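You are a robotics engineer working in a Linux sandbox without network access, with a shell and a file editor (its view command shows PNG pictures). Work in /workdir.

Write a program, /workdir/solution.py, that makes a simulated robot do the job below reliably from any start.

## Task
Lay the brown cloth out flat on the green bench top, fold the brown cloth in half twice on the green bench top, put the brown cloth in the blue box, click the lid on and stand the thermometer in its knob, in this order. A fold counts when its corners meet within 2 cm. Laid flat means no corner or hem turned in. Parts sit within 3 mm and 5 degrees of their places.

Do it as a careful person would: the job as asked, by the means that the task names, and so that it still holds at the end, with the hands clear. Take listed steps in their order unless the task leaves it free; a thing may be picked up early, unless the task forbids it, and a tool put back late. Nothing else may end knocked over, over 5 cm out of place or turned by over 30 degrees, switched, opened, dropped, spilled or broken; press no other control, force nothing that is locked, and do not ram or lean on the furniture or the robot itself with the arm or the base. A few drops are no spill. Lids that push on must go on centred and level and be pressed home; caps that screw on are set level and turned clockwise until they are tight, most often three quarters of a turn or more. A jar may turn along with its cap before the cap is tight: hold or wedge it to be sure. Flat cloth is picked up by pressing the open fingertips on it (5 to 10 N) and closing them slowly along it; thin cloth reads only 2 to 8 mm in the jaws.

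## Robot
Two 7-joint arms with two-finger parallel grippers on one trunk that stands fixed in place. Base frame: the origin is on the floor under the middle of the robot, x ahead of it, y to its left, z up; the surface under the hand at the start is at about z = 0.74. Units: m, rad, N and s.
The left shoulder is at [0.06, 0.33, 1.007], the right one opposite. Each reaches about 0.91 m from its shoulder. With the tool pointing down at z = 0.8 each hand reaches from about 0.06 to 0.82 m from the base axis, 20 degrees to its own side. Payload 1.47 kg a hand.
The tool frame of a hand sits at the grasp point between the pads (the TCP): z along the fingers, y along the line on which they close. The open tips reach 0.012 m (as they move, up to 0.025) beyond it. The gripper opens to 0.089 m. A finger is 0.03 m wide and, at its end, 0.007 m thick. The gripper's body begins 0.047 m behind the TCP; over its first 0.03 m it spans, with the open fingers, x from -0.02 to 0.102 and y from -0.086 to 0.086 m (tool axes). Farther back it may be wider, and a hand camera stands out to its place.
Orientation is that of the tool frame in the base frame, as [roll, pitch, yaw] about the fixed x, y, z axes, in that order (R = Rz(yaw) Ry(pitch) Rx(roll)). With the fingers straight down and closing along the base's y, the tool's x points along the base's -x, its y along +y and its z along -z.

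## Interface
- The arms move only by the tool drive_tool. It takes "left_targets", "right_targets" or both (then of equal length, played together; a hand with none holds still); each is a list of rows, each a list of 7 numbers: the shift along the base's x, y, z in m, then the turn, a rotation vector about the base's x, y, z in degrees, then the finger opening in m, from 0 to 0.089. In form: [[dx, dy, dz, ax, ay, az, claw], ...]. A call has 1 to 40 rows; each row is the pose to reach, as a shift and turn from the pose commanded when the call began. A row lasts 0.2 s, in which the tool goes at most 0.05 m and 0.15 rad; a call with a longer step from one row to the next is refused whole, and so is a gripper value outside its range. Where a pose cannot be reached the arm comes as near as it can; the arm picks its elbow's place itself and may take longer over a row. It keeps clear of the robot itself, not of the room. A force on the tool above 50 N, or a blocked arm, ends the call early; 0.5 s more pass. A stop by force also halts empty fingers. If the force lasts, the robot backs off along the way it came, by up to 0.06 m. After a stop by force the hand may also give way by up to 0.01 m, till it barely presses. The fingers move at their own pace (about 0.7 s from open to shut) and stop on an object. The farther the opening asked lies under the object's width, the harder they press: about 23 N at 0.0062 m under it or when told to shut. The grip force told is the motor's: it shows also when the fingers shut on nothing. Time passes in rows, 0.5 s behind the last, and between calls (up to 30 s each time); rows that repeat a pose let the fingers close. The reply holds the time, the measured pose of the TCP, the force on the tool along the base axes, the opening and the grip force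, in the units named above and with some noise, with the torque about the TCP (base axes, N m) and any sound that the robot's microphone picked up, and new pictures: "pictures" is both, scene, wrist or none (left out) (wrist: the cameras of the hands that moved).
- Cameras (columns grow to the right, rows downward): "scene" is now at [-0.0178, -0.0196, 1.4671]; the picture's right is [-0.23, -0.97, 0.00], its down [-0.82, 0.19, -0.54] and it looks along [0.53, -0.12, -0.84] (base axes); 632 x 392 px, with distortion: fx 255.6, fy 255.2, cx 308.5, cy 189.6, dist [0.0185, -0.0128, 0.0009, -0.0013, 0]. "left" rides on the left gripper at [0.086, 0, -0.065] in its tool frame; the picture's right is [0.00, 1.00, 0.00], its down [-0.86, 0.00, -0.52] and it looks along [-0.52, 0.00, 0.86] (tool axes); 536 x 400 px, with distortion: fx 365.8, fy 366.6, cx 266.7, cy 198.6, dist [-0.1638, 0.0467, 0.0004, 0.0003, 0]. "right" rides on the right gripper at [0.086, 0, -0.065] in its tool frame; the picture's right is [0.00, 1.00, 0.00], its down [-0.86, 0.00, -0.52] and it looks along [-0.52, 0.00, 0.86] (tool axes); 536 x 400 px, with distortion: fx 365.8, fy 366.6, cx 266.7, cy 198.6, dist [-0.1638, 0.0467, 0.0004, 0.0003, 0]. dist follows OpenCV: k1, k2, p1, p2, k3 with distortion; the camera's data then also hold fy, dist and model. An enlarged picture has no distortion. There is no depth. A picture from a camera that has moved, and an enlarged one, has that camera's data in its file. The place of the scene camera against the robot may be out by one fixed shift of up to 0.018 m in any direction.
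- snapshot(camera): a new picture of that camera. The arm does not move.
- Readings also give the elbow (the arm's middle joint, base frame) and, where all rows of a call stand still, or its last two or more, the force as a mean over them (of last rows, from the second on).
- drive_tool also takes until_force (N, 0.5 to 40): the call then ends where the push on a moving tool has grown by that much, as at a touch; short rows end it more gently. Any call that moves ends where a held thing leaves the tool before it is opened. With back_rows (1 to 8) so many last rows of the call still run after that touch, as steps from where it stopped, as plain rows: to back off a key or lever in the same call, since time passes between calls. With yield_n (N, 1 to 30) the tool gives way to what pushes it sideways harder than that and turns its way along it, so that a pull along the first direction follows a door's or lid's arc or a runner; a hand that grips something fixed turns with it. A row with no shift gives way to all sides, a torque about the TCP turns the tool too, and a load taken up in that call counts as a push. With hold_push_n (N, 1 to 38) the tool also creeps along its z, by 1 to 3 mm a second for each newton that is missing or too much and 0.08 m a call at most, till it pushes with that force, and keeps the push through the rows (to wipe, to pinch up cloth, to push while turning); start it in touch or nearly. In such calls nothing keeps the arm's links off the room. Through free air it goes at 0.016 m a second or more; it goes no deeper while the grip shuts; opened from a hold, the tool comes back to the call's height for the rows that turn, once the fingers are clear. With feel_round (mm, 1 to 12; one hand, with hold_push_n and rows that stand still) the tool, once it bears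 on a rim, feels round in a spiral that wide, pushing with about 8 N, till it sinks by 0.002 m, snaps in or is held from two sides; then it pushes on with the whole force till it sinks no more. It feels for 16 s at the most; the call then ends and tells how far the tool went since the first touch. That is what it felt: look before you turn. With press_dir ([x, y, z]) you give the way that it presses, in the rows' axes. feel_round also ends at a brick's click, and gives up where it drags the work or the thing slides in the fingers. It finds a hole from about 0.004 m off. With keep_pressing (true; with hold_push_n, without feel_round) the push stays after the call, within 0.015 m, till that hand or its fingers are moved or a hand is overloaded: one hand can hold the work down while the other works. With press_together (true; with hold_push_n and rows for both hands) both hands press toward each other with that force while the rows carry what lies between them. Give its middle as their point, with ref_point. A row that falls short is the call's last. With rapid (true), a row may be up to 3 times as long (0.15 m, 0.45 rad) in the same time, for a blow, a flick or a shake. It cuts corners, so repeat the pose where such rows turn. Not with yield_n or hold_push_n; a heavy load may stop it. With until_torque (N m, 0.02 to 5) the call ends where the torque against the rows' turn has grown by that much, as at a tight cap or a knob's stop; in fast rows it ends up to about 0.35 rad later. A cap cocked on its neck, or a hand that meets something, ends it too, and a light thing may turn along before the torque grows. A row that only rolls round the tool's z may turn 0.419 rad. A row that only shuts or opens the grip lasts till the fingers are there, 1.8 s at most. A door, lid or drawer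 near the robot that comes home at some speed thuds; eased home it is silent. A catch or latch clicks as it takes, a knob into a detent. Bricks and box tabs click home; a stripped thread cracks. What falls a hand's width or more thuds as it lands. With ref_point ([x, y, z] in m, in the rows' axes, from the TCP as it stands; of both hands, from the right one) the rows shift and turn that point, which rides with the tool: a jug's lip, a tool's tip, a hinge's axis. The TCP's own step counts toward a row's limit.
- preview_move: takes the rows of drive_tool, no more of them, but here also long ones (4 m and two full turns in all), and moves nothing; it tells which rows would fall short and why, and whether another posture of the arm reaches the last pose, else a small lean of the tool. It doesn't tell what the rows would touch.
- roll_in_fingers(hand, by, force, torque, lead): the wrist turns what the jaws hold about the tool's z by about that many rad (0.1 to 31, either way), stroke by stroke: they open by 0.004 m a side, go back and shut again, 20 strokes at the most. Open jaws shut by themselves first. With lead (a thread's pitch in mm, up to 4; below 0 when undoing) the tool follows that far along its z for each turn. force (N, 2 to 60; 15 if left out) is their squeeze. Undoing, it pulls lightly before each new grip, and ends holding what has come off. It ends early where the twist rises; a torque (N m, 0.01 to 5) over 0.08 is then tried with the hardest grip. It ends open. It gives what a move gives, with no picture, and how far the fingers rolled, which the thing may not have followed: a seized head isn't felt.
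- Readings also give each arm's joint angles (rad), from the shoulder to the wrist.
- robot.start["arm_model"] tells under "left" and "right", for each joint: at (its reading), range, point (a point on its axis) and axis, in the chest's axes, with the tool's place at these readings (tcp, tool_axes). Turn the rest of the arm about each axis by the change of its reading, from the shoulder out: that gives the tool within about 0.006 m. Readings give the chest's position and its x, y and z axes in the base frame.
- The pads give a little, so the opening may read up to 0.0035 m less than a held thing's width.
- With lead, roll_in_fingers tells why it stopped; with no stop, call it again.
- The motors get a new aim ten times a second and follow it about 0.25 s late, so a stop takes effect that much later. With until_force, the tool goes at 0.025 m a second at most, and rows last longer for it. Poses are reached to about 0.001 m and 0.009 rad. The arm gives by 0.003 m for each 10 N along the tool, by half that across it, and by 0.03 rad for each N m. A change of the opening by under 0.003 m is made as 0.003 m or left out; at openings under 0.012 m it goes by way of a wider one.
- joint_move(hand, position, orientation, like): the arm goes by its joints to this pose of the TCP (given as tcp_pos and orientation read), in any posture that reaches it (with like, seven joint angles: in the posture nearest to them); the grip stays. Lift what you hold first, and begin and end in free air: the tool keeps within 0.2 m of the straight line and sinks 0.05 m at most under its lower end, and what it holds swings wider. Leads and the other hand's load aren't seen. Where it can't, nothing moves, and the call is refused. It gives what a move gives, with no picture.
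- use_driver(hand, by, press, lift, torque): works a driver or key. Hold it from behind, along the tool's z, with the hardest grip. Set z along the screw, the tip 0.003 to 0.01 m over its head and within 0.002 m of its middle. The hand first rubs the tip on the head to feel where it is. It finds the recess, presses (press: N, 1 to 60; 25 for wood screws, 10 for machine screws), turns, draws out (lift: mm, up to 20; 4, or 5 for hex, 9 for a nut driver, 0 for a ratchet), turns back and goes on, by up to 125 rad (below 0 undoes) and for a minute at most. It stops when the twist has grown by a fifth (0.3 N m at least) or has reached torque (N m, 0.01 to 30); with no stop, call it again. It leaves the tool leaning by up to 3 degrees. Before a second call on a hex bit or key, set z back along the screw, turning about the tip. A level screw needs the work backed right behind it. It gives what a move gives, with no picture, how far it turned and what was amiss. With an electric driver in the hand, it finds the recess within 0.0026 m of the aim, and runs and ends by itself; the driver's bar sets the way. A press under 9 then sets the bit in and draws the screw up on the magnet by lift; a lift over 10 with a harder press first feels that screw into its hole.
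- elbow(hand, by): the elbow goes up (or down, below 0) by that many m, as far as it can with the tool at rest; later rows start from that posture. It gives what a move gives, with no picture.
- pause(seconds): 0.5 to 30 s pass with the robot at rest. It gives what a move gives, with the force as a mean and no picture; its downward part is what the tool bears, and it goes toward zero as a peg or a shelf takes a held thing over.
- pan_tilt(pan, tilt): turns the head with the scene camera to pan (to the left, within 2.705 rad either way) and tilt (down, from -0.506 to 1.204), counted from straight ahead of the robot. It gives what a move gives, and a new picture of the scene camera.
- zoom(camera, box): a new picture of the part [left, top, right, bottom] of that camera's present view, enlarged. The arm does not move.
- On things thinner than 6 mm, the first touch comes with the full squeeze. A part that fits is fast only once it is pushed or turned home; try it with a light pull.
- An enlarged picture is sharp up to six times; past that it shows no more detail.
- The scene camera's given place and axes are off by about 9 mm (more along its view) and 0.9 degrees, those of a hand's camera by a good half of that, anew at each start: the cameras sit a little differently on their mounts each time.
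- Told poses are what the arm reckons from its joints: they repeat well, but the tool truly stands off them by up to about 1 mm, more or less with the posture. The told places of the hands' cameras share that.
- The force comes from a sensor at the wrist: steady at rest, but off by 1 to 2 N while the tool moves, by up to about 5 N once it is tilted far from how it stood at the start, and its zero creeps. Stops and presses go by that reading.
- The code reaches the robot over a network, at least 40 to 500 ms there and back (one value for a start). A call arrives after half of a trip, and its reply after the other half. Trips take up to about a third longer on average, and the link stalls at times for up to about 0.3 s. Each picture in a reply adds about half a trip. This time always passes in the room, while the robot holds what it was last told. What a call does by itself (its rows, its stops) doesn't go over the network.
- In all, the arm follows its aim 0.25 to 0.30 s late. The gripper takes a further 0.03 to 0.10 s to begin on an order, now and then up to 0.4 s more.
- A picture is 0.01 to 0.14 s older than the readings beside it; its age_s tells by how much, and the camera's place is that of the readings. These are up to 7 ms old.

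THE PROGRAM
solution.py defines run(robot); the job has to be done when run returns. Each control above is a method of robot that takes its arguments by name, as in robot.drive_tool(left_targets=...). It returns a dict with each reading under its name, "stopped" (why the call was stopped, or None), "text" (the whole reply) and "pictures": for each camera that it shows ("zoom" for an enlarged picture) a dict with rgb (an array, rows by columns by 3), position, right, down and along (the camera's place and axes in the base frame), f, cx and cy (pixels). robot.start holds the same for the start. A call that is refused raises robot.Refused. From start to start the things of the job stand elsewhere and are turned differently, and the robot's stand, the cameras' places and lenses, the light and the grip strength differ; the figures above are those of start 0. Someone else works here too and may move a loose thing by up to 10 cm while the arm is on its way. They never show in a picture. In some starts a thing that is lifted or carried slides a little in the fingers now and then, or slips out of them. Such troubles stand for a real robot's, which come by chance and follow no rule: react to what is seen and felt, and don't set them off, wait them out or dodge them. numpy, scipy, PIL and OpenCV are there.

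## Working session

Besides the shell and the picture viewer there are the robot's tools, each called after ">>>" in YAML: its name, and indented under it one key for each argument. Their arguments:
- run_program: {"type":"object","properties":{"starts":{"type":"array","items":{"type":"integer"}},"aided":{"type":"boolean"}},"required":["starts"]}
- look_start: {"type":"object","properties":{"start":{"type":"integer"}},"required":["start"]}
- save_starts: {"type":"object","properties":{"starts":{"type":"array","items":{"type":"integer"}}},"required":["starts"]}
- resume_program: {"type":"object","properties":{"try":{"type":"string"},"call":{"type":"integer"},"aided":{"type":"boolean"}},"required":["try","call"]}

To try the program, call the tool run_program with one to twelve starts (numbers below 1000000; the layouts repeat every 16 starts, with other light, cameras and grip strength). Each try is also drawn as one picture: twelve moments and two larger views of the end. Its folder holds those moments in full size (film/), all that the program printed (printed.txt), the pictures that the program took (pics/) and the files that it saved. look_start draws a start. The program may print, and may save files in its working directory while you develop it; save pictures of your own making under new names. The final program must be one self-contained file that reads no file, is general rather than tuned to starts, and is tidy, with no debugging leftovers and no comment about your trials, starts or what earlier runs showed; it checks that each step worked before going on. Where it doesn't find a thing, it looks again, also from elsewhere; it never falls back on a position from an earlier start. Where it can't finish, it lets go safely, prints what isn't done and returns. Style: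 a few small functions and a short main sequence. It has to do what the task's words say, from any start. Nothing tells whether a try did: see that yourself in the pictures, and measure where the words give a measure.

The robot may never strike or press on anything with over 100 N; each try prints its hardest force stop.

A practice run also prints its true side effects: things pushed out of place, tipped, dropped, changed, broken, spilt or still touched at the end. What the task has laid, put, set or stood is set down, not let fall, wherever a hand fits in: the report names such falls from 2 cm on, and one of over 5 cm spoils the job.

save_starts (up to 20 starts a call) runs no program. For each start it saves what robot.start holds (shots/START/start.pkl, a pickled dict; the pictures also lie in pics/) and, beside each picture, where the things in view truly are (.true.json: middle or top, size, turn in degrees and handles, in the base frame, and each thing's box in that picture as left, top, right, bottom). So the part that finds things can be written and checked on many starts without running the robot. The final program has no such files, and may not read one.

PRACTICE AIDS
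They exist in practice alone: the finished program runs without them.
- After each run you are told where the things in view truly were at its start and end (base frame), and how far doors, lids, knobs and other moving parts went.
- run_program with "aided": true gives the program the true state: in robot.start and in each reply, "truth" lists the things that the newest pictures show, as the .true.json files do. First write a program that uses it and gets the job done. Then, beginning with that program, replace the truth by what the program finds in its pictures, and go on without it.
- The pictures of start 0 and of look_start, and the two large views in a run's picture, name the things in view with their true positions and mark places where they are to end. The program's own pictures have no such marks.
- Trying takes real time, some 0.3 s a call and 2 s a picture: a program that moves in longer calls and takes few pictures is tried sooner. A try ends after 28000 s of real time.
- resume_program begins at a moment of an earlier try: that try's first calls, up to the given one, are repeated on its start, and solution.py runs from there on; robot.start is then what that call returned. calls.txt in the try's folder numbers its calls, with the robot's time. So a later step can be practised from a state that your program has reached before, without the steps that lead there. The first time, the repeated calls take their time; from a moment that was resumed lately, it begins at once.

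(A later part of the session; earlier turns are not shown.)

```bash
cd /workdir && cat dev/vision.py dev/survey.py dev/dbg.py
```

```text
# ------------------------------------------------------------------ pictures

class View:
    """A picture with its camera; `mount` (shift, then turn, in camera axes) corrects the camera's told place."""

    def __init__(self, picture, camera, mount=np.zeros(6)):
        self.camera, self.rgb = camera, np.asarray(picture["rgb"])
        self.told = np.array(picture["position"], float), Rot.from_matrix(
            np.column_stack([picture[k] for k in ("right", "down", "along")])).as_matrix()
        f = picture["f"]
        self.lens = np.array([[f, 0, picture["cx"]], [0, picture.get("fy", f), picture["cy"]], [0, 0, 1.0]])
        self.dist = np.array(picture.get("dist", np.zeros(5)), float)
        self.correct(mount)
        smooth = cv2.GaussianBlur(self.rgb.astype(np.float32), (0, 0), 0.9) + 4
        red, blue = np.log(smooth[..., 0] / smooth[..., 1]), np.log(smooth[..., 2] / smooth[..., 1])
        greenish = (red < -0.1) & (blue < 0.02) & (red + blue < -0.25) & (smooth[..., 1] > 40)
        bench = np.median(smooth[greenish], axis=0) if greenish.mean() > 0.01 else np.array([105, 137, 118.0])
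        self.red, self.blue = red - np.log(bench[0] / bench[1]), blue - np.log(bench[2] / bench[1])
        self.bright = smooth[..., 1] / bench[1]

    def correct(self, mount):
        pos, axes = self.told
        self.pos, self.axes = pos + axes @ mount[:3], axes @ Rot.from_rotvec(mount[3:]).as_matrix()

    def mask(self, colour):
        red, blue, bright = self.red, self.blue, self.bright
        return {"green": (abs(red) < 0.12) & (abs(blue) < 0.16) & (bright > 0.3),
                "blue": (blue > 0.3) & (blue - red > 0.3),
                "brown": (red > 0.22) & (red - blue > 0.3) & (bright > 0.1),
                "dark": (red > 0.1) & (blue > 0.05) & (abs(red - blue) < 0.25) & (bright < 0.85),
                "white": (red > 0.12) & (abs(red - blue - 0.1) < 0.22) & (bright > 1.0)}[colour]

    def flat(self, pixels):
        """Pixels as points of the undistorted picture plane at distance 1."""
        pixels = np.asarray(pixels, float).reshape(-1, 1, 2)
        return cv2.undistortPointsIter(pixels, self.lens, self.dist, None, None, (3, 20, 1e-8)).reshape(-1, 2)

    def project(self, points):
        local = (np.atleast_2d(points) - self.pos) @ self.axes
        return local[:, :2] / local[:, 2:]

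    def pixels(self, points):
        rays = np.column_stack([self.project(points), np.ones(len(np.atleast_2d(points)))])
        return cv2.projectPoints(rays, np.zeros(3), np.zeros(3), self.lens, self.dist)[0].reshape(-1, 2)

    def on_plane(self, pixels, z):
        """Where the rays through these pixels meet the level plane at height z, as x and y."""
        flat = self.flat(pixels)
        rays = np.column_stack([flat, np.ones(len(flat))]) @ self.axes.T
        return (self.pos + rays * ((z - self.pos[2]) / np.minimum(rays[:, 2:], -1e-3)))[:, :2]

    def region(self, points):
        """The mask of the pixels that the hull of these points covers."""
        mask = np.zeros(self.rgb.shape[:2], np.uint8)
        cv2.fillConvexPoly(mask, cv2.convexHull(np.clip(self.pixels(points), -5e3, 5e3).astype(np.int32)), 1)
        return mask > 0


def grown(mask, by):
    kernel = cv2.getStructuringElement(cv2.MORPH_ELLIPSE, (2 * abs(by) + 1,) * 2)
    return (cv2.dilate if by > 0 else cv2.erode)(mask.astype(np.uint8), kernel) > 0


def blobs(mask, least=20):
    """The outer contours of a mask, the largest first."""
    found = cv2.findContours(mask.astype(np.uint8), cv2.RETR_EXTERNAL, cv2.CHAIN_APPROX_NONE)[0]
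    return [c[:, 0] for c in sorted(found, key=cv2.contourArea, reverse=True) if cv2.contourArea(c) >= least]


def sharpen(view, contour, weights):
    """Moves contour points along their normals to where the weighted colour falls off outward."""
    tangent = (np.roll(contour, -4, 0) - np.roll(contour, 4, 0)).astype(float)
    outward = tangent[:, ::-1] * [1, -1] / np.maximum(np.linalg.norm(tangent, axis=1, keepdims=True), 1e-6)
    outward *= np.sign(cv2.contourArea(contour, oriented=True))
    steps = np.arange(-3, 3.6, 0.5)
    where = (contour[:, None] + outward[:, None] * steps[:, None]).astype(np.float32)
    channel = cv2.GaussianBlur(view.rgb.astype(np.float32) @ np.float32(weights), (0, 0), 0.7)
    fall = np.maximum(-np.diff(cv2.remap(channel, where[..., 0], where[..., 1], cv2.INTER_LINEAR)), 0) ** 3 + 1e-6
    return contour + outward * (fall @ (steps[1:] - 0.25) / fall.sum(1))[:, None]


def largest(mask, least, name):
    """The contour of the mask's largest blob, small gaps closed."""
    found = blobs(grown(grown(mask, 2), -2), least)
    if not found:
        raise Failed("the %s is not where it was looked for" % name)
    return found[0]


def edge_points(view, contour, weights, beside=None):
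    """The contour's sub-pixel points in the picture plane, where it lies next to the colour `beside`."""
    rows, columns = view.rgb.shape[:2]
    keep = (contour.min(1) > 4) & (contour[:, 0] < columns - 5) & (contour[:, 1] < rows - 5)
    if beside:
        keep &= grown(grown(view.mask(beside), -2), 7)[contour[:, 1], contour[:, 0]]
    if keep.sum() < 30:
        raise Failed("too little of an outline shows")
    return view.flat(sharpen(view, contour, weights)[keep][::3])


def slab(place, size, *heights):
    """The corners of a rectangle or square at place (x, y, yaw in degrees), at each of these heights."""
    half = np.array([direction(place[2]), direction(place[2] + 90)]) * np.reshape(size, (-1, 1)) / 2
    return np.array([at(place[:2] + np.dot(signs, half), z) for z in heights
                     for signs in ((1, 1), (-1, 1), (-1, -1), (1, -1))])


def rings(centre, profile, frame=Rot.identity()):
    """Points round a turned shape, given as (height along the frame's z, radius) pairs."""
    circle = direction(np.arange(0, 360, 10)).T
    return centre + frame.apply(np.vstack([np.column_stack([r * circle, np.full(36, z)]) for z, r in profile]))


def outside(view, points, solid):
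    """How far, in pixels, picture-plane points lie outside the silhouette of a convex solid."""
    shown = view.project(solid)
    hull = shown[cv2.convexHull(shown.astype(np.float32), returnPoints=False)[:, 0]]
    normals = (np.roll(hull, -1, 0) - hull)[:, ::-1] * [1, -1]
    normals /= np.maximum(np.linalg.norm(normals, axis=1, keepdims=True), 1e-12)
    return (points @ normals.T - (hull * normals).sum(1)).max(1) * view.lens[0, 0]



def robust_fit(residuals, start, scale, noise=0.5):
    """The values that bring most residuals near zero, and the mean misfit that is left."""
    for loss, width in (("soft_l1", 5.0), ("cauchy", noise)):
        start = least_squares(residuals, start, loss=loss, f_scale=width, x_scale=scale, max_nfev=40).x
    return start, np.minimum(np.abs(residuals(start)), 4).mean()


def fit_shape(shape, sightings, guess, turns=(0,), noise=0.5):
    """The x, y and yaw for which the silhouette of shape(place) fits these (view, edge points), and the misfit."""
    residuals = lambda place: np.concatenate([outside(view, points, shape(place)) for view, points in sightings])
    fits = [robust_fit(residuals, np.r_[guess[:2], turn], [0.01, 0.01, 5], noise) for turn in turns]
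    return min(fits, key=lambda fit: fit[1])


def gap(a, b):
    """The distance between two convex outlines, seen from above; below zero where they overlap."""
    ways = direction(np.arange(0, 360, 5))
    return ((np.atleast_2d(a)[:, :2] @ ways).min(0) - (np.atleast_2d(b)[:, :2] @ ways).max(0)).max()

# ------------------------------------------------------------------ finding the things

BOX_RIM, BOX_FILL = 0.102, 0.058
LID_PLUG, LID_PLATE, LID_HEIGHT = 0.008, 0.012, 0.04
SOLIDS = {"box": (0.222, 0, BOX_RIM), "lid": (0.23, LID_PLUG, LID_PLATE), "stand": ((0.09, 0.07), 0, 0.008)}
COLOURS = {"box": ("blue", (0, -1, 1)), "lid": ("white", (1, 0, 0)), "stand": ("dark", (0, -1, 0))}


def solid(name, place, margin=0.0, foot=BENCH):
    size, low, high = SOLIDS[name]
    return slab(place, np.add(size, 2 * margin), foot + low, foot + high)


def edges_of(view, name, place, margin):
    colour, weights = COLOURS[name]
    contour = largest(view.mask(colour) & view.region(solid(name, place, margin)), 100, name)
    return edge_points(view, contour, weights, "green")


def fit_place(name, sightings, guess):
    place, misfit = fit_shape(lambda p: solid(name, p), sightings, guess, (0, 45, 90, 135) if name == "stand" else (0, 45))
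    dbg("   FIT", name, place, "%.2f" % misfit, dbg_true(name))  #DBG
    if misfit > 3.0:
        raise Failed("the %s does not look as it should" % name)
    return place


def bench_outline(view):
    outline = view.on_plane(largest(grown(view.mask("green"), -1), 2000, "bench"), BENCH)
    return cv2.boxPoints(cv2.minAreaRect(np.float32(outline))).astype(float)


def bench_mask(view, world, near=None, within=0.0):
    """The pixels that show the bench top short of its edges, if asked only near a point."""
    step, (rows, columns) = 4, view.rgb.shape[:2]
    grid = np.mgrid[:rows:step, :columns:step]
    points = view.on_plane(grid[::-1].reshape(2, -1).T + step / 2, BENCH)
    keep = inset(world, points) > 0.012
    if near is not None:
        keep &= np.linalg.norm(points - near[:2], axis=1) < within
    return np.kron(keep.reshape(grid.shape[1:]), np.ones((step, step), bool))[:rows, :columns]


def inset(world, points):
    """How far these points lie inside the bench's edges."""
    offsets = np.atleast_2d(points)[:, :2] - world.bench.mean(0)
    sides = world.bench[1] - world.bench[0], world.bench[2] - world.bench[1]
    return np.min([np.linalg.norm(side) / 2 - np.abs(offsets @ unit(side)) for side in sides], axis=0)


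def spot(view, world, name):
    """The rough middle of the box (large and blue), the lid (a small blue thing on white) or the stand (dark)."""
    mask = view.mask("dark" if name == "stand" else "blue") & bench_mask(view, world)
    if name == "stand":
        mask = grown(mask & ~view.region(solid("box", world.box, 0.02)), -2)
    for contour in blobs(grown(mask, 1), 15):
        z = BENCH + {"box": 0.06, "lid": 0.026, "stand": 0.008}[name]
        middle, radius = cv2.minEnclosingCircle(np.float32(view.on_plane(contour, z)))
        white = view.mask("white")[view.region(slab(np.r_[middle, 0], 0.15, BENCH))].mean()
        if {"box": radius > 0.1, "lid": radius < 0.05 and white > 0.45, "stand": 0.03 < radius < 0.085}[name]:
            return np.r_[middle, 0]
    raise Failed("the %s is not in view" % name)


def search(rig, find):
    """Gives find(scene picture); where that fails, takes the hands out of the way and turns the head to look again."""
    for pan, tilt in ((None, None), (0.0, 0.95), (0.45, 0.95), (-0.45, 0.95), (0.0, 0.7)):
        if pan is not None:
            rig.park()
            rig.call("pan_tilt", pan=pan, tilt=tilt)
        try:
            return find(rig.look("scene"))
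        except Failed as trouble:
            missing = trouble
    raise missing


def locate(rig, world, name):
    """Finds the box, the lid or the stand in an enlarged scene picture, notes its place and gives the sighting."""
    def find(scene):
        guess = spot(scene, world, name)
        view = rig.zoom(scene, solid(name, guess, 0.07))
        sighting = view, edges_of(view, name, guess, 0.08 if name != "stand" else 0.03)
        setattr(world, name, fit_place(name, [sighting], guess))
        return sighting

    return search(rig, find)


def stretch_of(hand, point):
    return np.linalg.norm(point[:2] - SHOULDER[hand])


def reach_lean(hand, point):
    """How far the fingers must point away from the shoulder to reach a point."""
    upright = 0.69 - 2.0 * max(point[2] - 0.9, 0) ** 2
    return unit(point[:2] - SHOULDER[hand]) * np.clip((stretch_of(hand, point) - upright) / 0.0038, 0, 45)


def eye_pose(hand, target, distance, yaw):
    """The pose whose camera sees the target from that distance, above the fingers in the picture."""
    pose = Pose([0, 0, 0], yaw, 0.7 * reach_lean(hand, at(target, target[2] + distance + 0.02)))
    return pose.placing([0.086 - distance * np.sin(0.4), 0, distance * np.cos(0.4) - 0.065], target)


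def calibrate(rig, world, sightings):
    """Fits the three cameras' mounts together with the places of box and lid."""
    cameras, names = list(rig.mounts), ["box", "lid"]
    spread = np.concatenate([[0.012] * 6 if c == "scene" else [0.004] * 3 + [0.006] * 3 for c in cameras])

    def misfits(x):
        for name, view, points in sightings:
            view.correct(x[:18].reshape(3, 6)[cameras.index(view.camera)])
            yield outside(view, points, solid(name, x[18:].reshape(2, 3)[names.index(name)]))

    x, _ = robust_fit(lambda x: np.concatenate([*misfits(x), x[:18] / spread]),
                      np.r_[np.zeros(18), world.box, world.lid], np.r_[spread, [0.005, 0.005, 1] * 2])
    dbg("calibrated", [np.median(np.abs(m)).round(2) for m in misfits(x)], x[18:])  #DBG
    if max(np.median(np.abs(m)) for m in misfits(x)) > 1.0:
        raise Failed("the pictures of box and lid do not agree")
    rig.mounts = dict(zip(cameras, x[:18].reshape(3, 6)))
    world.box, world.lid = x[18:].reshape(2, 3)


def survey(rig, world):
    """Finds bench, box, lid and stand, and calibrates the cameras on box and lid."""
    for hand in SIDE:
        rig.reset_posture(hand)
    world.bench = search(rig, bench_outline)
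    watched = {"left": "lid", "right": "box"}
    sightings = [(name, *locate(rig, world, name)) for name in watched.values()]
    for yaw in (180, 90, 0):
        rig.move({hand: eye_pose(hand, at(getattr(world, name), BENCH + SOLIDS[name][2]), 0.34, yaw * SIDE[hand])
                  for hand, name in watched.items()}, rest=2, pictures="wrist")
        for hand, name in watched.items():
            view = View(rig.last["pictures"][hand], hand)
            sightings.append((name, view, edges_of(view, name, getattr(world, name), 0.05)))
    calibrate(rig, world, sightings)
    rig.park()
    world.bench = search(rig, bench_outline)
    locate(rig, world, "stand")

# ---- debug
import time as _time, pickle as _pickle
_T0=_time.time(); TRUTH={}; _N=[0]
np.set_printoptions(precision=4,suppress=True,linewidth=200)
def dbg(*a):
    with open('log.txt','a') as f: print(*a,file=f)
def dbg_truth(r):
    for t in r.get('truth',[]) or []:
        if 'centre' in t or t['name'] not in TRUTH: TRUTH[t['name']]=t
def dbg_call(s,name,args):
    r=s.last; dbg_truth(r)
    import sys
    f=sys._getframe(2); names=[]
    while f and len(names)<3 and f.f_code.co_name!='run':
        if f.f_code.co_name not in('move','call'): names.append(f.f_code.co_name)
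        f=f.f_back
    o=f"[{s.robot._n}] {'<'.join(names)} {name if name!='drive_tool' else ''} t={r['time_s']:.1f}"
    for h in('left','right'):
        if h+'_targets' in args or args.get('hand')==h:
            p=s.pose(h)
            o+=f" | {h[0]} {r[h+'_tcp_pos']} y{p.yaw:.0f} l{np.round(p.lean).astype(int).tolist()} F{r[h+'_contact_force']} w{r[h+'_grip_width']}"+(f" q{np.round(r[h+'_joint angles'],1).tolist()}" if 'park' in names or 'reach' in (r['stopped'] or '') else '')
    extra=[l.replace("the force on the tool changed by as much as was asked; the commanded pose now lies on the row's line, as far along as the tool got","FORCE").replace("out of reach, approached as far as the arm can","SHORT").replace("; it has an f, cx and cy of its own","")[:260] for l in r['text'].split('\n') if not l.startswith(('left_','right_','time_s','chest','head pan','left joints','right joints'))]
    dbg(o,*extra)
def dbg_save(name,obj):
    _N[0]+=1
    obj=[dict(rgb=o.rgb,told=o.told,lens=o.lens,dist=o.dist,pos=o.pos,axes=o.axes,camera=o.camera) if type(o).__name__=='View' else o for o in obj]
    with open(f'{_N[0]:03d}_{name}.pkl','wb') as f: _pickle.dump(obj,f)
def dbg_cloth(tag=''):
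    c=TRUTH.get('brown cloth')
    if c:
        k=np.array(c['own_corners']); d=[int(1000*np.linalg.norm(k[i]-k[j])) for i,j in ((0,1),(1,2),(2,3),(3,0),(0,2),(1,3))]
        dbg('   TRUE cloth',tag,c['own_corners'] if not tag else '',c['lies_open'],c['top_z'],'d',d)

def dbg_state(rig,world):
    dbg('STATE',repr({'world':{k:np.asarray(v).tolist() for k,v in vars(world).items()},'mounts':{k:v.tolist() for k,v in rig.mounts.items()}}))
def dbg_resume(robot,S):
    rig=Rig(robot); dbg_truth(robot.start); rig.mounts={k:np.array(v) for k,v in S['mounts'].items()}
    for h in SIDE:
        rig.grip[h]=0.0 if robot.start[h+'_gripper_force']>5 else min(OPEN,robot.start[h+'_grip_width'])
    return rig,SimpleNamespace(**{k:np.array(v) for k,v in S['world'].items()})

def dbg_true(name):
    t=TRUTH.get({'box':'blue box','lid':'white lid','stand':'thermometer stand'}.get(name,name))
    return (t.get('centre'),t.get('yaw'),t.get('tilt')) if t else ''
```

```bash
cd /workdir && cat dev/lid.py dev/thermo.py; cat dig.py; cat mk.sh; cat lg.sh
```

```text
# ------------------------------------------------------------------ taking and setting down rigid things

def look_from(rig, hand, pose):
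    rig.go({hand: pose}, rest=2, pictures="wrist")
    return View(rig.last["pictures"][hand], hand, rig.mounts[hand])


def carried(pose, place, goal, turn=0.0):
    """The pose that brings a thing held at this place to the goal, turned about the vertical."""
    spin = Rot.from_euler("z", turn, degrees=True)
    return Pose(at(goal, 0) + spin.apply(pose.pos - at(place, 0)), pose.yaw + turn,
                spin.apply(at(pose.lean, 0))[:2], pose.grip)


def shut_on(rig, hand, pose, width):
    rig.go({hand: pose.but(grip=0.0)}, rest=1)
    if abs(rig.width(hand) + 0.001 - width) > 0.004:
        raise Failed("the %s hand did not get hold" % hand)
    return pose.but(grip=0.0)


def seize(rig, hand, grip, shift_seen, width):
    """Takes a last look from just above the grip, comes down by feel and shuts; gives the holding pose."""
    rig.go({hand: above(hand, grip)}, step=0.048)
    shift = shift_seen(look_from(rig, hand, grip.moved(0.05 * UP)))
    if np.linalg.norm(shift) > 0.007:
        raise Failed("the thing to be taken has moved")
    grip = grip.moved(at(shift, 0))
    rig.move({hand: [grip.moved(0.04 * UP), grip]}, step=0.01, until_force=5)
    short = rig.pose(hand).pos[2] - grip.pos[2]
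    if short > 0.004:
        raise Failed("the fingers come down on something")
    return shut_on(rig, hand, grip.moved(max(short, 0) * UP), width)


def set_down(rig, hand, pose, opening):
    """Lowers what the hand holds till it touches, near this pose, and opens the fingers."""
    rig.go({hand: pose.moved(0.014 * UP)}, step=0.02)
    rig.move({hand: pose.moved(-0.006 * UP)}, step=0.002, until_force=2.5)
    rig.go({hand: rig.pose(hand).but(grip=opening)}, rest=1)


def withdraw(rig, hand):
    rig.go({hand: rig.pose(hand).moved(0.07 * UP)}, step=0.025)


def push_down(rig, force, rows=8, **options):
    """Presses with the right hand where it stands; gives the height of its TCP afterwards."""
    rig.call("drive_tool", right_targets=[[0.0] * 7] * rows, hold_push_n=force, **options)
    return rig.pose("right").pos[2]


# ------------------------------------------------------------------ the lid

KNOB = 0.032
SEATED = BENCH + BOX_RIM - LID_PLUG      # the height of the lid's foot on the closed box


def see_knob(view, place, foot=BENCH):
    """Where the knob of a lid whose foot is at this height stands in a hand's picture."""
    knob = lambda p: rings(at(p, foot), [(LID_PLATE, KNOB / 2), (LID_HEIGHT - 0.0005, KNOB / 2)])
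    near = view.region(slab(np.r_[place[:2], 0], 0.08, foot, foot + LID_HEIGHT))
    points = edge_points(view, largest(view.mask("blue") & near, 400, "knob"), (-1, 0, 0.3))
    found, misfit = fit_shape(knob, [(view, points)], place)
    dbg("   KNOB", found[:2], "%.2f" % misfit, dbg_true("lid"))  #DBG
    if misfit > 2.6:
        raise Failed("the knob does not look as it should")
    return found[:2]


def take_lid(rig, world, hand):
    """Grips the knob square to the lid's edges, leaning about the closing line if the reach calls for it."""
    tips = at(world.lid, BENCH + LID_PLATE + 0.004)
    lean = 1.3 * np.linalg.norm(reach_lean(hand, tips))
    yaw = wrist_yaw(hand, heading(tips[:2] - SHOULDER[hand]) + 180) if lean else 110 * SIDE[hand]
    yaw += wrapped(world.lid[2] - yaw, 90)
    grip = leaning(tips + (0.012 + 0.015 * np.sin(np.radians(lean))) * UP, yaw, lean, 0.06, 0.01)
    return seize(rig, hand, grip, lambda view: see_knob(view, world.lid) - world.lid[:2], KNOB)


def shift_lid(rig, world, place):
    """Carries the lid low over the bench with the left hand and sets it down at a new place."""
    swept = np.vstack([solid("lid", p) for p in (world.lid, place)])
    lift = UP * (0.016 if all(gap(swept, o) > 0.02 for o in small_things(rig, world)) else 0.06)
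    grip = take_lid(rig, world, "left")
    goal = carried(grip, world.lid, place, wrapped(place[2] - world.lid[2], 90))
    rig.go({"left": [grip.moved(lift), goal.moved(lift)]}, step=0.03)
    set_down(rig, "left", goal, 0.06)
    withdraw(rig, "left")
    rig.park("left")
    locate(rig, world, "lid")


def lid_askew(rig, world, foot):
    """By how many degrees the lid, held over the box, is turned against it in the scene camera."""
    view = rig.zoom(rig.look("scene"), solid("lid", world.box, 0.04, foot))
    contour = largest(view.mask("white") & view.region(solid("lid", world.box, 0.03, foot)), 400, "lid")
    place, misfit = fit_shape(lambda p: solid("lid", p, 0, foot), [(view, edge_points(view, contour, (1, 0, 0), "green"))],
                              world.box, [world.box[2]])
    dbg("   ASKEW", place - world.box, "%.2f" % misfit, dbg_true("lid"), dbg_true("box")); dbg_save("askew", [view])  #DBG
    return wrapped(place[2] - world.box[2], 90) if misfit < 2.6 else 0.0


def click_home(rig, seat):
    """Lowers the lid on the box and presses it; feels round first if it stays on the rim. Tells whether it clicked."""
    heard = len(rig.sounds)
    rig.move({"right": seat.moved(-0.003 * UP)}, step=0.002, until_force=5)
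    if push_down(rig, 10, 4) > seat.pos[2] + 0.006:
        push_down(rig, 12, 2, feel_round=6)
    for force in (28, 38):
        depth = seat.pos[2] - push_down(rig, force)
        dbg("   pressed", depth, dbg_true("lid"), dbg_true("box"), rig.sounds[heard:])  #DBG
        if any("snap" in sound or "click" in sound for sound in rig.sounds[heard:]):
            return True
    return False


def close_box(rig, world):
    """Brings the lid within the right hand's reach, sets it on the box and presses it home."""
    locate(rig, world, "box")
    locate(rig, world, "lid")
    if stretch_of("right", world.lid) > 0.68:
        shift_lid(rig, world, np.r_[world.middle - [0, 0.03], world.box[2]])
    grip = take_lid(rig, world, "right")
    seat = carried(grip, grip.pos, world.box, wrapped(world.box[2] - world.lid[2], 90)).moved((SEATED - BENCH) * UP)
    over = seat.moved(0.025 * UP)
    rig.go({"right": [grip.but(pos=at(grip.pos, over.pos[2])), over]}, rest=1)
    for _ in range(2):
        askew = lid_askew(rig, world, SEATED + 0.025)
        seat.yaw -= askew * (abs(askew) > 0.7)
        rig.go({"right": seat.moved(0.02 * UP)})
        if click_home(rig, seat):
            rig.go({"right": rig.pose("right").but(grip=0.06)}, rest=1)
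            withdraw(rig, "right")
            world.lid = world.box
            return
        rig.go({"right": seat.moved(0.025 * UP)}, step=0.01, rest=1)
    rig.go({"right": grip.but(pos=at(grip.pos, over.pos[2]))})
    set_down(rig, "right", grip, 0.06)
    raise Failed("the lid does not click on")

# ------------------------------------------------------------------ the thermometer

DIAL, STEM_END = 0.04, 0.033      # the dial's width; from the dial's middle to the stem's end
FACE = [(-0.0065, 0.0194)]
BACK = [(0.0065, 0.02), (STEM_END, 0.002)]
FLANK = [(-0.007, 0.0188), (0.007, 0.018), (STEM_END, 0.002)]     # its sides mirror the bench and look narrower
# For each tilt of the stem from straight down in which it can rest: the height of the dial's middle, and what shows.
RESTS = {0: (STEM_END, FACE), 57: (0.0206, FLANK), 90: (0.02, FLANK), 180: (0.007, BACK)}


def stem_frame(tilt, way):
    return Rot.from_euler("yz", [180 - tilt, way], degrees=True)


def strange(view, world, near=None, within=0.0):
    """The mask of what is on the bench besides cloth, box, lid and stand."""
    stand = np.vstack([solid("stand", world.stand, 0.004), rings(at(world.stand, BENCH), [(0.036, 0.016)])])
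    mask = bench_mask(view, world, near, within) & ~view.mask("green") & ~grown(view.mask("brown"), 2)
    for points, bright in ((stand, view.mask("white")), (solid("box", world.box, 0.012), False),
                           (solid("lid", world.lid, 0.006), False)):
        if near is None or gap(points, near) < within + 0.05:
            mask &= ~view.region(points) | bright
    return grown(grown(mask & (view.bright > 0.45), -1), 1)


def spot_thermometer(scene, world):
    for contour in blobs(strange(scene, world), 12):
        middle, radius = cv2.minEnclosingCircle(np.float32(scene.on_plane(contour, BENCH + 0.025)))
        if 0.012 < radius < 0.05:
            return np.array(middle)
    raise Failed("the thermometer is not in view")


def hull_points(view, mask):
    hull = cv2.convexHull(largest(mask, 400, "thermometer"))
    return view.flat(blobs(cv2.fillConvexPoly(np.zeros(mask.shape, np.uint8), hull, 1))[0][::3])


def see_thermometer(views, world, near, tilts=RESTS):
    """How the thermometer rests in a hand's pictures: the dial's middle, the stem's tilt and the way it points."""
    masks = [strange(view, world, near, 0.07) for view in views]
    whites = [grown(grown(mask & view.mask("white"), -2), 2) for view, mask in zip(views, masks)]
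    fits = []
    for tilt in (t for t in tilts if t or all(blobs(white, 400) for white in whites)):
        height, profile = RESTS[tilt]
        sightings = [(view, hull_points(view, mask)) for view, mask in zip(views, masks if tilt else whites)]
        guess = views[0].on_plane(largest(masks[0], 400, "thermometer"), BENCH + height).mean(0)
        for foot in [BENCH] + [BENCH + SOLIDS["stand"][2]] * bool(gap(guess, solid("stand", world.stand)) < 0.01):
            place, misfit = fit_shape(lambda p: rings(at(p, foot + height), profile, stem_frame(tilt, p[2])),
                                      sightings, guess, range(0, 360, 45 if tilt % 180 else 360), noise=2.0)
            fits.append(SimpleNamespace(middle=at(place, foot + height), tilt=tilt, way=place[2], misfit=misfit))
    best = min(fits, key=lambda fit: fit.misfit, default=None)
    if best: dbg("   TH", best.middle, best.tilt, int(best.way), [(f.tilt, round(float(f.misfit), 2)) for f in fits], dbg_true("thermometer"))  #DBG
    if not best or best.misfit > 2.6:
        raise Failed("the thermometer does not look as it should")
    return best


def small_things(rig, world):
    """The outlines of the stand and the thermometer."""
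    locate(rig, world, "stand")
    world.thermometer = search(rig, lambda scene: spot_thermometer(scene, world))
    return solid("stand", world.stand), rings(at(world.thermometer, BENCH), [(0, 0.03)])


def find_thermometer(rig, world, hand=None):
    """Looks at the thermometer from two sides with the hand that is to take it."""
    near = search(rig, lambda scene: spot_thermometer(scene, world))
    hand = hand or ("right" if stretch_of("right", near) < 0.68 and near[1] < world.middle[1] + 0.1 else "left")
    views = [look_from(rig, hand, eye_pose(hand, at(near, BENCH + 0.03), 0.2, yaw * SIDE[hand])) for yaw in (45, 165)]
    dbg_save("th", views)  #DBG
    return hand, see_thermometer(views, world, near)


def dial_depth(tilt):
    """How far beyond the TCP the dial's middle is taken."""
    return 0.0215 if tilt == 180 else 0.009


def take_thermometer(rig, world, hand, seen, lean=0):
    """Grips the dial by its rim, the hand turned to where it has room, the camera over the face if it lies askew."""
    post, knob = (rings(at(p, 0), [(0, KNOB / 2)]) for p in (world.stand, world.lid))

    def cost(grip):
        fingers, body = slab(np.r_[seen.middle[:2], grip.yaw], (0.03, 0.085), 0), footprint(grip)
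        pairs = [(fingers, post), (body, solid("box", world.box, 0.005))]
        pairs += [(fingers, solid("stand", world.stand)), (fingers, solid("lid", world.lid))] * (seen.tilt > 0)
        pairs += [(body, post), (body, knob)] * bool(lean)
        twist = abs(grip.yaw - 170 * SIDE[hand])
        return (sum(max(0, 0.008 - gap(*pair)) for pair in pairs) * 1000 + max(0, twist - 125)
                + (abs(wrapped(grip.yaw - seen.way)) if seen.tilt % 180 else twist) / 180)

    yaws = (seen.way, seen.way + 180) if seen.tilt % 180 else range(0, 360, 10)
    depth = dial_depth(seen.tilt) - 0.012 * np.sin(np.radians(-lean))
    grip = min((leaning(seen.middle, wrist_yaw(hand, yaw), lean, 0.062, depth) for yaw in yaws), key=cost)
    shift = lambda view: see_thermometer([view], world, seen.middle, [seen.tilt]).middle[:2] - seen.middle[:2]
    return seize(rig, hand, grip, shift, DIAL)


def move_thermometer(rig, world, hand, seen, place, upright):
    """Carries the thermometer to a free place; if asked, tips it there toward standing on its stem."""
    lean = -20 if upright and seen.tilt == 180 else 0
    grip = take_thermometer(rig, world, hand, seen, lean)
    depth = (seen.middle - grip.pos) @ grip.rot.apply(UP)
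    upright = upright and (seen.tilt % 180 == 0 or abs(wrapped(grip.yaw - seen.way)) < 90)
    yaw = (168 if upright else 90) * SIDE[hand]
    pose = lambda tilt, lean, depth, grip=0.0: leaning(at(place, BENCH + RESTS[tilt][0]), yaw, lean, grip, depth)
    goal = pose(seen.tilt, lean, depth)
    rig.go({hand: [p.but(pos=at(p.pos, goal.pos[2] + 0.055)) for p in (grip, goal)]}, step=0.035)
    if upright and seen.tilt == 180:
        rig.go({hand: pose(90, 60, depth).moved(0.04 * UP)})
        set_down(rig, hand, pose(90, 60, depth), 0.047)
        rig.go({hand: [pose(90, angle, 0.012, 0.047) for angle in (45, 20, 0, -27)]})
        dbg(dbg_true("thermometer"))  #DBG
        rig.go({hand: shut_on(rig, hand, pose(90, -27, 0.012), DIAL).moved(0.035 * UP)}, step=0.02)
        goal = pose(0, 63, 0.012)
    elif upright:
        goal = pose(57, 33, depth) if seen.tilt == 90 else pose(0, seen.tilt, depth)
    rig.go({hand: goal.moved(0.03 * UP)})
    set_down(rig, hand, goal, 0.062)
    withdraw(rig, hand)
    rig.park(hand)


def covered(view, place):
    """Whether something hides the top of the knob on the closed box."""
    return view.mask("blue")[view.region(rings(at(place, SEATED + LID_HEIGHT), [(0, 0.006)]))].mean() < 0.5


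def feed_stem(rig, world, grip):
    """Takes the upright thermometer over the box and feeds its stem into the knob; tells whether it went in."""
    over = lambda place: grip.but(pos=at(place, grip.pos[2] + SEATED - BENCH + LID_HEIGHT))
    aside = over(world.box[:2] + 0.05 * direction(grip.yaw)).moved(0.02 * UP)
    rig.go({"right": grip.but(pos=at(grip.pos, aside.pos[2]))})
    world.lid = np.r_[see_knob(look_from(rig, "right", aside), world.box, SEATED), world.box[2]]
    touch = over(world.lid)
    for _ in range(2):
        rig.go({"right": touch.moved(0.014 * UP)}, step=0.015)
        rig.move({"right": touch.moved(-0.028 * UP)}, step=0.003, until_force=4)
        if push_down(rig, 8, 6) > touch.pos[2] - 0.012:
            push_down(rig, 10, 2, feel_round=6)
        sunk = touch.pos[2] - push_down(rig, 12, 5)
        dbg("   sunk", sunk, dbg_true("thermometer"), dbg_true("lid"))  #DBG
        if sunk > 0.012:
            return True
    return False


def stand_in_knob(rig, world):
    """Stands the thermometer up within the right hand's reach, takes it by the dial and sets it into the knob."""
    for _ in range(4):
        hand, seen = find_thermometer(rig, world)
        if hand == "right" and seen.tilt == 0:
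            break
        move_thermometer(rig, world, hand, seen, world.middle, upright=True)
    else:
        raise Failed("the thermometer does not stay upright")
    grip = take_thermometer(rig, world, "right", seen)
    if not feed_stem(rig, world, grip):
        rig.go({"right": [p.but(pos=at(p.pos, 0.95)) for p in (rig.pose("right"), grip)]}, step=0.025)
        set_down(rig, "right", grip, 0.062)
        raise Failed("the stem does not find the bore")
    rig.go({"right": rig.pose("right").but(grip=0.062)}, rest=1)
    withdraw(rig, "right")
    if not covered(look_from(rig, "right", eye_pose("right", at(world.lid, SEATED + LID_HEIGHT), 0.2, grip.yaw)), world.lid):
        raise Failed("the thermometer did not stay in the knob")
import sys,re,glob,ast,numpy as np
for d in sorted(glob.glob(f'/workdir/runs/{sys.argv[1]}_*'),key=lambda d:int(d.split('start')[1])):
    print('==',d.split('/')[-1]); o=''; k=None
    for l in open(d+'/log.txt'):
        if 'TRUE cloth  [' in l:
            k=np.array(ast.literal_eval(re.search(r'\[\[.*\]\]',l).group(0))); op=re.search(r'\]\] (\S+)',l).group(1)
            if len(k)==4:
                D=np.linalg.norm(k[:,None]-k,axis=2)*1000; z=((k[:,2]-k[:,2].min())*1000).round().astype(int).tolist()
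                if D.max()<90: T='all %.0f'%D.max()
                elif min(max(D[0,1],D[2,3]),max(D[1,2],D[3,0]))<45 and D.max()>280: T='pairs %.0f'%min(max(D[0,1],D[2,3]),max(D[1,2],D[3,0]))
                else: T='open %s diag %.0f z%s'%(op,min(D[0,2],D[1,3]),z)
            else: T='?'
            if k[:,2].min()>0.79: print('  ',o,'-> box',T,'top',l.split(']]')[1].split()[1]); o=''
        elif l.startswith('STAGE'): print('  ',o,'->',T,'|',seen,'|',l.strip()); o=''
        elif 'SEEN' in l: seen=' '.join(re.findall(r'(?:blunt|dent|bulge) 0\.(\d\d\d)',l))
        elif re.match(r'\[\d+\] pinch<',l): o+=' '+'/'.join('%.1f'%(float(x)*1000) for x in re.findall(r' w(0\.\d+)',l))
        elif l.startswith(('FAILED','LOST')): print('  ',o,l.strip()[:130]); o=''
        elif l.startswith('DONE') and ('close' in l or 'knob' in l): print('  ',l.strip())
#!/bin/bash
# mk.sh main [run-with-state]
cd /workdir; cat dev/core.py dev/dbg.py dev/vision.py dev/outline.py dev/survey.py dev/cloth.py dev/lid.py dev/thermo.py dev/job.py dev/$1.py > solution.py
if [ -n "$2" ]; then python3 - "$2" <<'P'
import sys
st=[l[6:].strip() for l in open(f'/workdir/runs/{sys.argv[1]}/log.txt') if l.startswith('STATE')][-1]
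s=open('/workdir/solution.py').read().replace('__S__',st); open('/workdir/solution.py','w').write(s)
P
fi
python3 -c "import solution"; date
#!/bin/bash
# lg.sh run from to
awk -v a=$2 -v b=$3 'match($0,/^\[[0-9]+\]/){n=substr($0,2,RLENGTH-2)+0} n>=a&&n<=b' /workdir/runs/$1/log.txt | grep -v -e '^STATE' -e 'snapshot t=' -e 'zoom t=' | sed -e "s/the force on the tool changed by as much as was asked; the commanded pose now lies on the row's line, as far along as the tool got/FORCE/; s/out of reach, approached as far as the arm can/SHORT/; s/np.float64//g; s/array//g; s/, /,/g" | sed -e "s/hardest press of base.*//" | cut -c1-${4:-300}
```

```bash
cd /workdir && python3 dig.py 029 | cut -c1-230
```

```text
== 029_start0
    -> open 0.33 diag 202 z[0, 1, 0, 1] | 016 019 023 | STAGE -1 real 81
    2.3 2.3 -> open 0.82 diag 338 z[0, 0, 0, 2] | 019 020 012 | STAGE -1 real 264
    2.7 FAILED the right hand fell short of its aim
    -> open 0.81 diag 341 z[1, 0, 0, 2] | 022 018 011 | STAGE -1 real 450
    2.3 2.7 -> open 0.76 diag 223 z[2, 8, 0, 1] | 030 020 011 | STAGE -1 real 604
    2.3 0.0 0.4 5.7 FAILED a move was cut short: stopped in row 26 (right hand): the held thing left the tool; the commanded pose is now the measured 
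    -> open 0.18 diag 90 z[0, 2, 6, 5] | 027 035 017 | STAGE -1 real 919
    7.6 -> open 0.16 diag 64 z[0, 12, 0, 16] | 036 019 021 | STAGE -1 real 1041
    4.9 FAILED the left hand fell short of its aim
    -> open 0.21 diag 118 z[1, 11, 0, 18] | 051 039 011 | STAGE -1 real 1131
    4.2 1.5 2.3 -> open 0.32 diag 167 z[6, 0, 1, 27] | 033 035 034 | STAGE -1 real 1438
    2.7/1.9 -> open 0.72 diag 338 z[3, 0, 0, 4] | 025 019 020 | STAGE -1 real 1568
    1.9 FAILED the right hand fell short of its aim
    -> open 0.72 diag 326 z[4, 0, 0, 8] | 027 021 017 | STAGE -1 real 1629
    2.3 2.7 -> open 0.84 diag 332 z[0, 4, 0, 11] | 013 012 006 | STAGE -1 real 1734
    0.0/2.7 2.3 FAILED the cloth does not come out neat
== 029_start1
    -> open 0.37 diag 203 z[0, 3, 0, 1] | 094 082 015 | STAGE -1 real 123
    2.0/3.5 -> open 0.37 diag 203 z[0, 3, 0, 1] | 021 014 015 | STAGE -1 real 267
    2.3/2.3 -> open 0.37 diag 203 z[0, 3, 0, 1] | 041 035 006 | STAGE -1 real 490
    0.0/2.0 2.0 -> open 0.37 diag 203 z[0, 3, 0, 1] | 013 009 006 | STAGE -1 real 640
    2.3/2.9 -> open 0.37 diag 203 z[0, 3, 0, 1] | 014 010 005 | STAGE -1 real 749
    2.3/1.7 FAILED a move was cut short: stopped in row 29 (right hand): the held thing left the tool; the commanded pose is now the measured 
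    -> open 0.37 diag 203 z[0, 3, 0, 1] | 027 022 010 | STAGE -1 real 881
    7.2 -> open 0.37 diag 203 z[0, 3, 0, 1] | 035 018 014 | STAGE -1 real 1022
    3.5 0.0 0.0 0.0 FAILED the fingers do not catch the cloth
    -> open 0.37 diag 203 z[0, 3, 0, 1] | 036 028 013 | STAGE -1 real 1232
    6.1 0.0 0.0 0.0 FAILED the fingers do not catch the cloth
    -> open 0.37 diag 203 z[0, 3, 0, 1] | 017 012 013 | STAGE -1 real 1424
    6.1 0.0 0.0 0.0 FAILED the fingers do not catch the cloth
    FAILED the cloth is not in view
== 029_start3
    -> open 0.29 diag 179 z[0, 0, 0, 1] | 026 046 020 | STAGE -1 real 118
    2.5 0.0 0.0 0.0 FAILED the fingers do not catch the cloth
    -> open 0.34 diag 222 z[1, 0, 1, 1] | 093 075 012 | STAGE -1 real 311
    3.1 2.5 -> open 0.95 diag 426 z[0, 0, 15, 0] | 019 012 010 | STAGE -1 real 571
    2.8/1.5 2.5 -> open 0.97 diag 449 z[7, 0, 17, 0] | 004 003 007 | STAGE 0 real 729
    2.8/2.5 -> pairs 22 | 006 005 005 | STAGE 1 real 843
    1.9/4.7 -> all 20 | 003 002 011 | STAGE 2 real 992
    3.1 FAILED the fingers do not catch the cloth
    -> all 20 | 003 004 012 | STAGE 2 real 1063
    3.1 FAILED the fingers do not catch the cloth
    -> all 20 | 003 012 012 | STAGE 2 real 1126
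    3.1 FAILED the fingers do not catch the cloth
    -> all 21 | 003 011 012 | STAGE 2 real 1193
    3.7 -> box all 22 top 0.829
   DONE close_box real 1378
   DONE stand_in_knob real 1472
== 029_start4
    -> open 0.33 diag 199 z[0, 0, 1, 1] | 024 034 016 | STAGE -1 real 84
    1.2 2.0 0.0 2.3 -> open 0.79 diag 365 z[0, 2, 3, 0] | 008 027 017 | STAGE -1 real 463
    2.9/2.3 -> open 1.0 diag 457 z[0, 1, 5, 0] | 006 004 001 | STAGE 0 real 561
    2.9/2.3 -> pairs 7 | 002 001 007 | STAGE 1 real 684
    2.0/5.6 -> all 16 | 010 006 008 | STAGE 2 real 864
    3.2 FAILED the fingers do not catch the cloth
    -> all 16 | 006 005 012 | STAGE 2 real 939
    3.2 FAILED the fingers do not catch the cloth
    -> all 15 | 007 005 011 | STAGE 2 real 1007
    4.0 -> box all 19 top 0.827
   DONE close_box real 1197
   DONE stand_in_knob real 1298
== 029_start6
    -> open 0.33 diag 152 z[0, 11, 0, 1] | 044 043 018 | STAGE -1 real 78
    2.6 2.9 -> open 0.82 diag 398 z[0, 0, 0, 0] | 008 017 020 | STAGE -1 real 271
    2.6/0.0 0.0 2.9 -> open 0.74 diag 338 z[4, 1, 5, 0] | 021 019 008 | STAGE -1 real 574
    1.9/2.6 -> open 0.97 diag 424 z[3, 0, 4, 15] | 017 012 003 | STAGE -1 real 698
    2.9/2.9 -> open 0.93 diag 414 z[4, 6, 0, 16] | 021 014 010 | STAGE -1 real 814
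    1.9/2.9 -> open 0.94 diag 416 z[5, 4, 0, 16] | 018 012 006 | STAGE -1 real 921
    1.9/2.6 -> open 0.98 diag 423 z[0, 3, 3, 12] | 017 012 003 | STAGE -1 real 1027
    1.9/2.6 -> open 0.92 diag 366 z[4, 3, 0, 17] | 023 021 004 | STAGE -1 real 1123
    1.9/2.9 -> open 0.91 diag 371 z[4, 5, 2, 0] | 068 046 004 | STAGE -1 real 1220
    1.6/2.9 2.6 -> open 0.92 diag 395 z[4, 2, 0, 15] | 021 014 003 | STAGE -1 real 1366
    2.6/2.9 -> open 0.94 diag 424 z[1, 2, 0, 12] | 019 013 025 | STAGE -1 real 1466
    2.6/2.6 FAILED the cloth does not come out neat
== 029_start7
    -> open 0.31 diag 192 z[0, 0, 0, 1] | 018 021 013 | STAGE -1 real 127
    2.6 3.5 -> open 0.83 diag 352 z[0, 3, 4, 7] | 034 024 017 | STAGE -1 real 412
    2.9/1.6 1.9 -> open 0.97 diag 448 z[3, 4, 10, 0] | 004 003 005 | STAGE 0 real 544
    2.6/2.6 -> pairs 33 | 013 012 008 | STAGE 1 real 652
    1.9/9.6 -> open 0.31 diag 102 z[0, 5, 0, 0] | 087 065 015 | STAGE -1 real 776
    2.6 0.0 1.9 -> open 0.65 diag 239 z[0, 3, 0, 0] | 046 059 009 | STAGE -1 real 1015
    2.6/1.3 2.6 -> open 0.93 diag 390 z[2, 8, 0, 0] | 024 025 006 | STAGE -1 real 1182
    1.3/2.6 1.9 -> open 0.96 diag 397 z[7, 6, 0, 0] | 027 020 006 | STAGE -1 real 1323
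    2.6/2.6 -> open 0.96 diag 363 z[5, 5, 0, 0] | 043 030 002 | STAGE -1 real 1418
    2.9/2.6 -> open 0.98 diag 452 z[4, 0, 2, 2] | 003 003 003 | STAGE 0 real 1507
    2.6/2.6 -> pairs 14 | 006 004 009 | STAGE 1 real 1590
    3.5/5.1 FAILED the cloth does not come out neat
== 029_start9
    -> open 0.32 diag 197 z[0, 3, 2, 1] | 045 031 018 | STAGE -1 real 84
    1.7 2.1 -> open 0.73 diag 328 z[0, 0, 11, 14] | 035 025 012 | STAGE -1 real 297
    2.3/3.6 -> open 0.89 diag 400 z[4, 13, 0, 1] | 004 007 015 | STAGE -1 real 501
    2.3/2.1 FAILED a move was cut short: stopped in row 28 (right hand): the held thing left the tool; the commanded pose is now the measured 
    -> open 0.15 diag 58 z[19, 27, 2, 0] | 039 026 020 | STAGE -1 real 645
    6.1 -> open 0.15 diag 47 z[0, 6, 3, 0] | 009 010 018 | STAGE -1 real 788
    4.8 0.0 0.0 0.0 FAILED the fingers do not catch the cloth
    -> open 0.15 diag 44 z[0, 0, 2, 0] | 014 012 018 | STAGE -1 real 1020
    6.1 0.0 0.0 1.7 -> open 0.55 diag 200 z[0, 8, 0, 6] | 012 020 018 | STAGE -1 real 1302
    1.7/3.6 -> open 0.74 diag 321 z[7, 6, 0, 4] | 009 014 011 | STAGE -1 real 1407
    2.7/2.3 -> open 0.83 diag 352 z[4, 7, 0, 4] | 006 006 004 | STAGE -1 real 1513
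    2.3 2.3 -> open 0.84 diag 387 z[0, 21, 7, 0] | 016 010 019 | STAGE -1 real 1639
    2.3/2.3 -> open 0.96 diag 441 z[0, 14, 8, 4] | 005 004 004 | STAGE 0 real 1720
    2.3/2.7 FAILED the cloth does not come out neat
== 029_start11
    -> open 0.31 diag 175 z[0, 0, 0, 1] | 026 042 015 | STAGE -1 real 129
    2.5 0.0 1.7 -> open 0.75 diag 335 z[8, 1, 0, 0] | 030 032 028 | STAGE -1 real 445
    2.0/2.5 -> open 0.78 diag 326 z[8, 0, 3, 14] | 014 011 009 | STAGE -1 real 566
    2.5/0.0 2.0 -> open 0.97 diag 423 z[15, 22, 0, 12] | 013 009 002 | STAGE -1 real 722
    2.0/1.1 2.0 -> open 0.98 diag 426 z[14, 22, 0, 12] | 011 008 003 | STAGE -1 real 874
    1.1/2.8 2.0 -> open 0.99 diag 420 z[6, 13, 0, 4] | 012 009 007 | STAGE -1 real 1046
    2.0/1.1 2.0 -> open 0.96 diag 420 z[5, 12, 0, 4] | 014 012 008 | STAGE -1 real 1184
    2.0/2.8 -> open 0.88 diag 374 z[11, 18, 0, 3] | 020 016 012 | STAGE -1 real 1297
    3.6 FAILED the right hand fell short of its aim
    -> open 0.85 diag 367 z[15, 19, 0, 4] | 013 016 009 | STAGE -1 real 1359
    2.5/2.8 -> open 0.88 diag 302 z[17, 21, 7, 0] | 048 034 011 | STAGE -1 real 1450
    2.5/2.5 -> open 0.79 diag 241 z[18, 21, 4, 0] | 040 034 014 | STAGE -1 real 1528
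    2.8 8.7 FAILED the cloth does not come out neat
```

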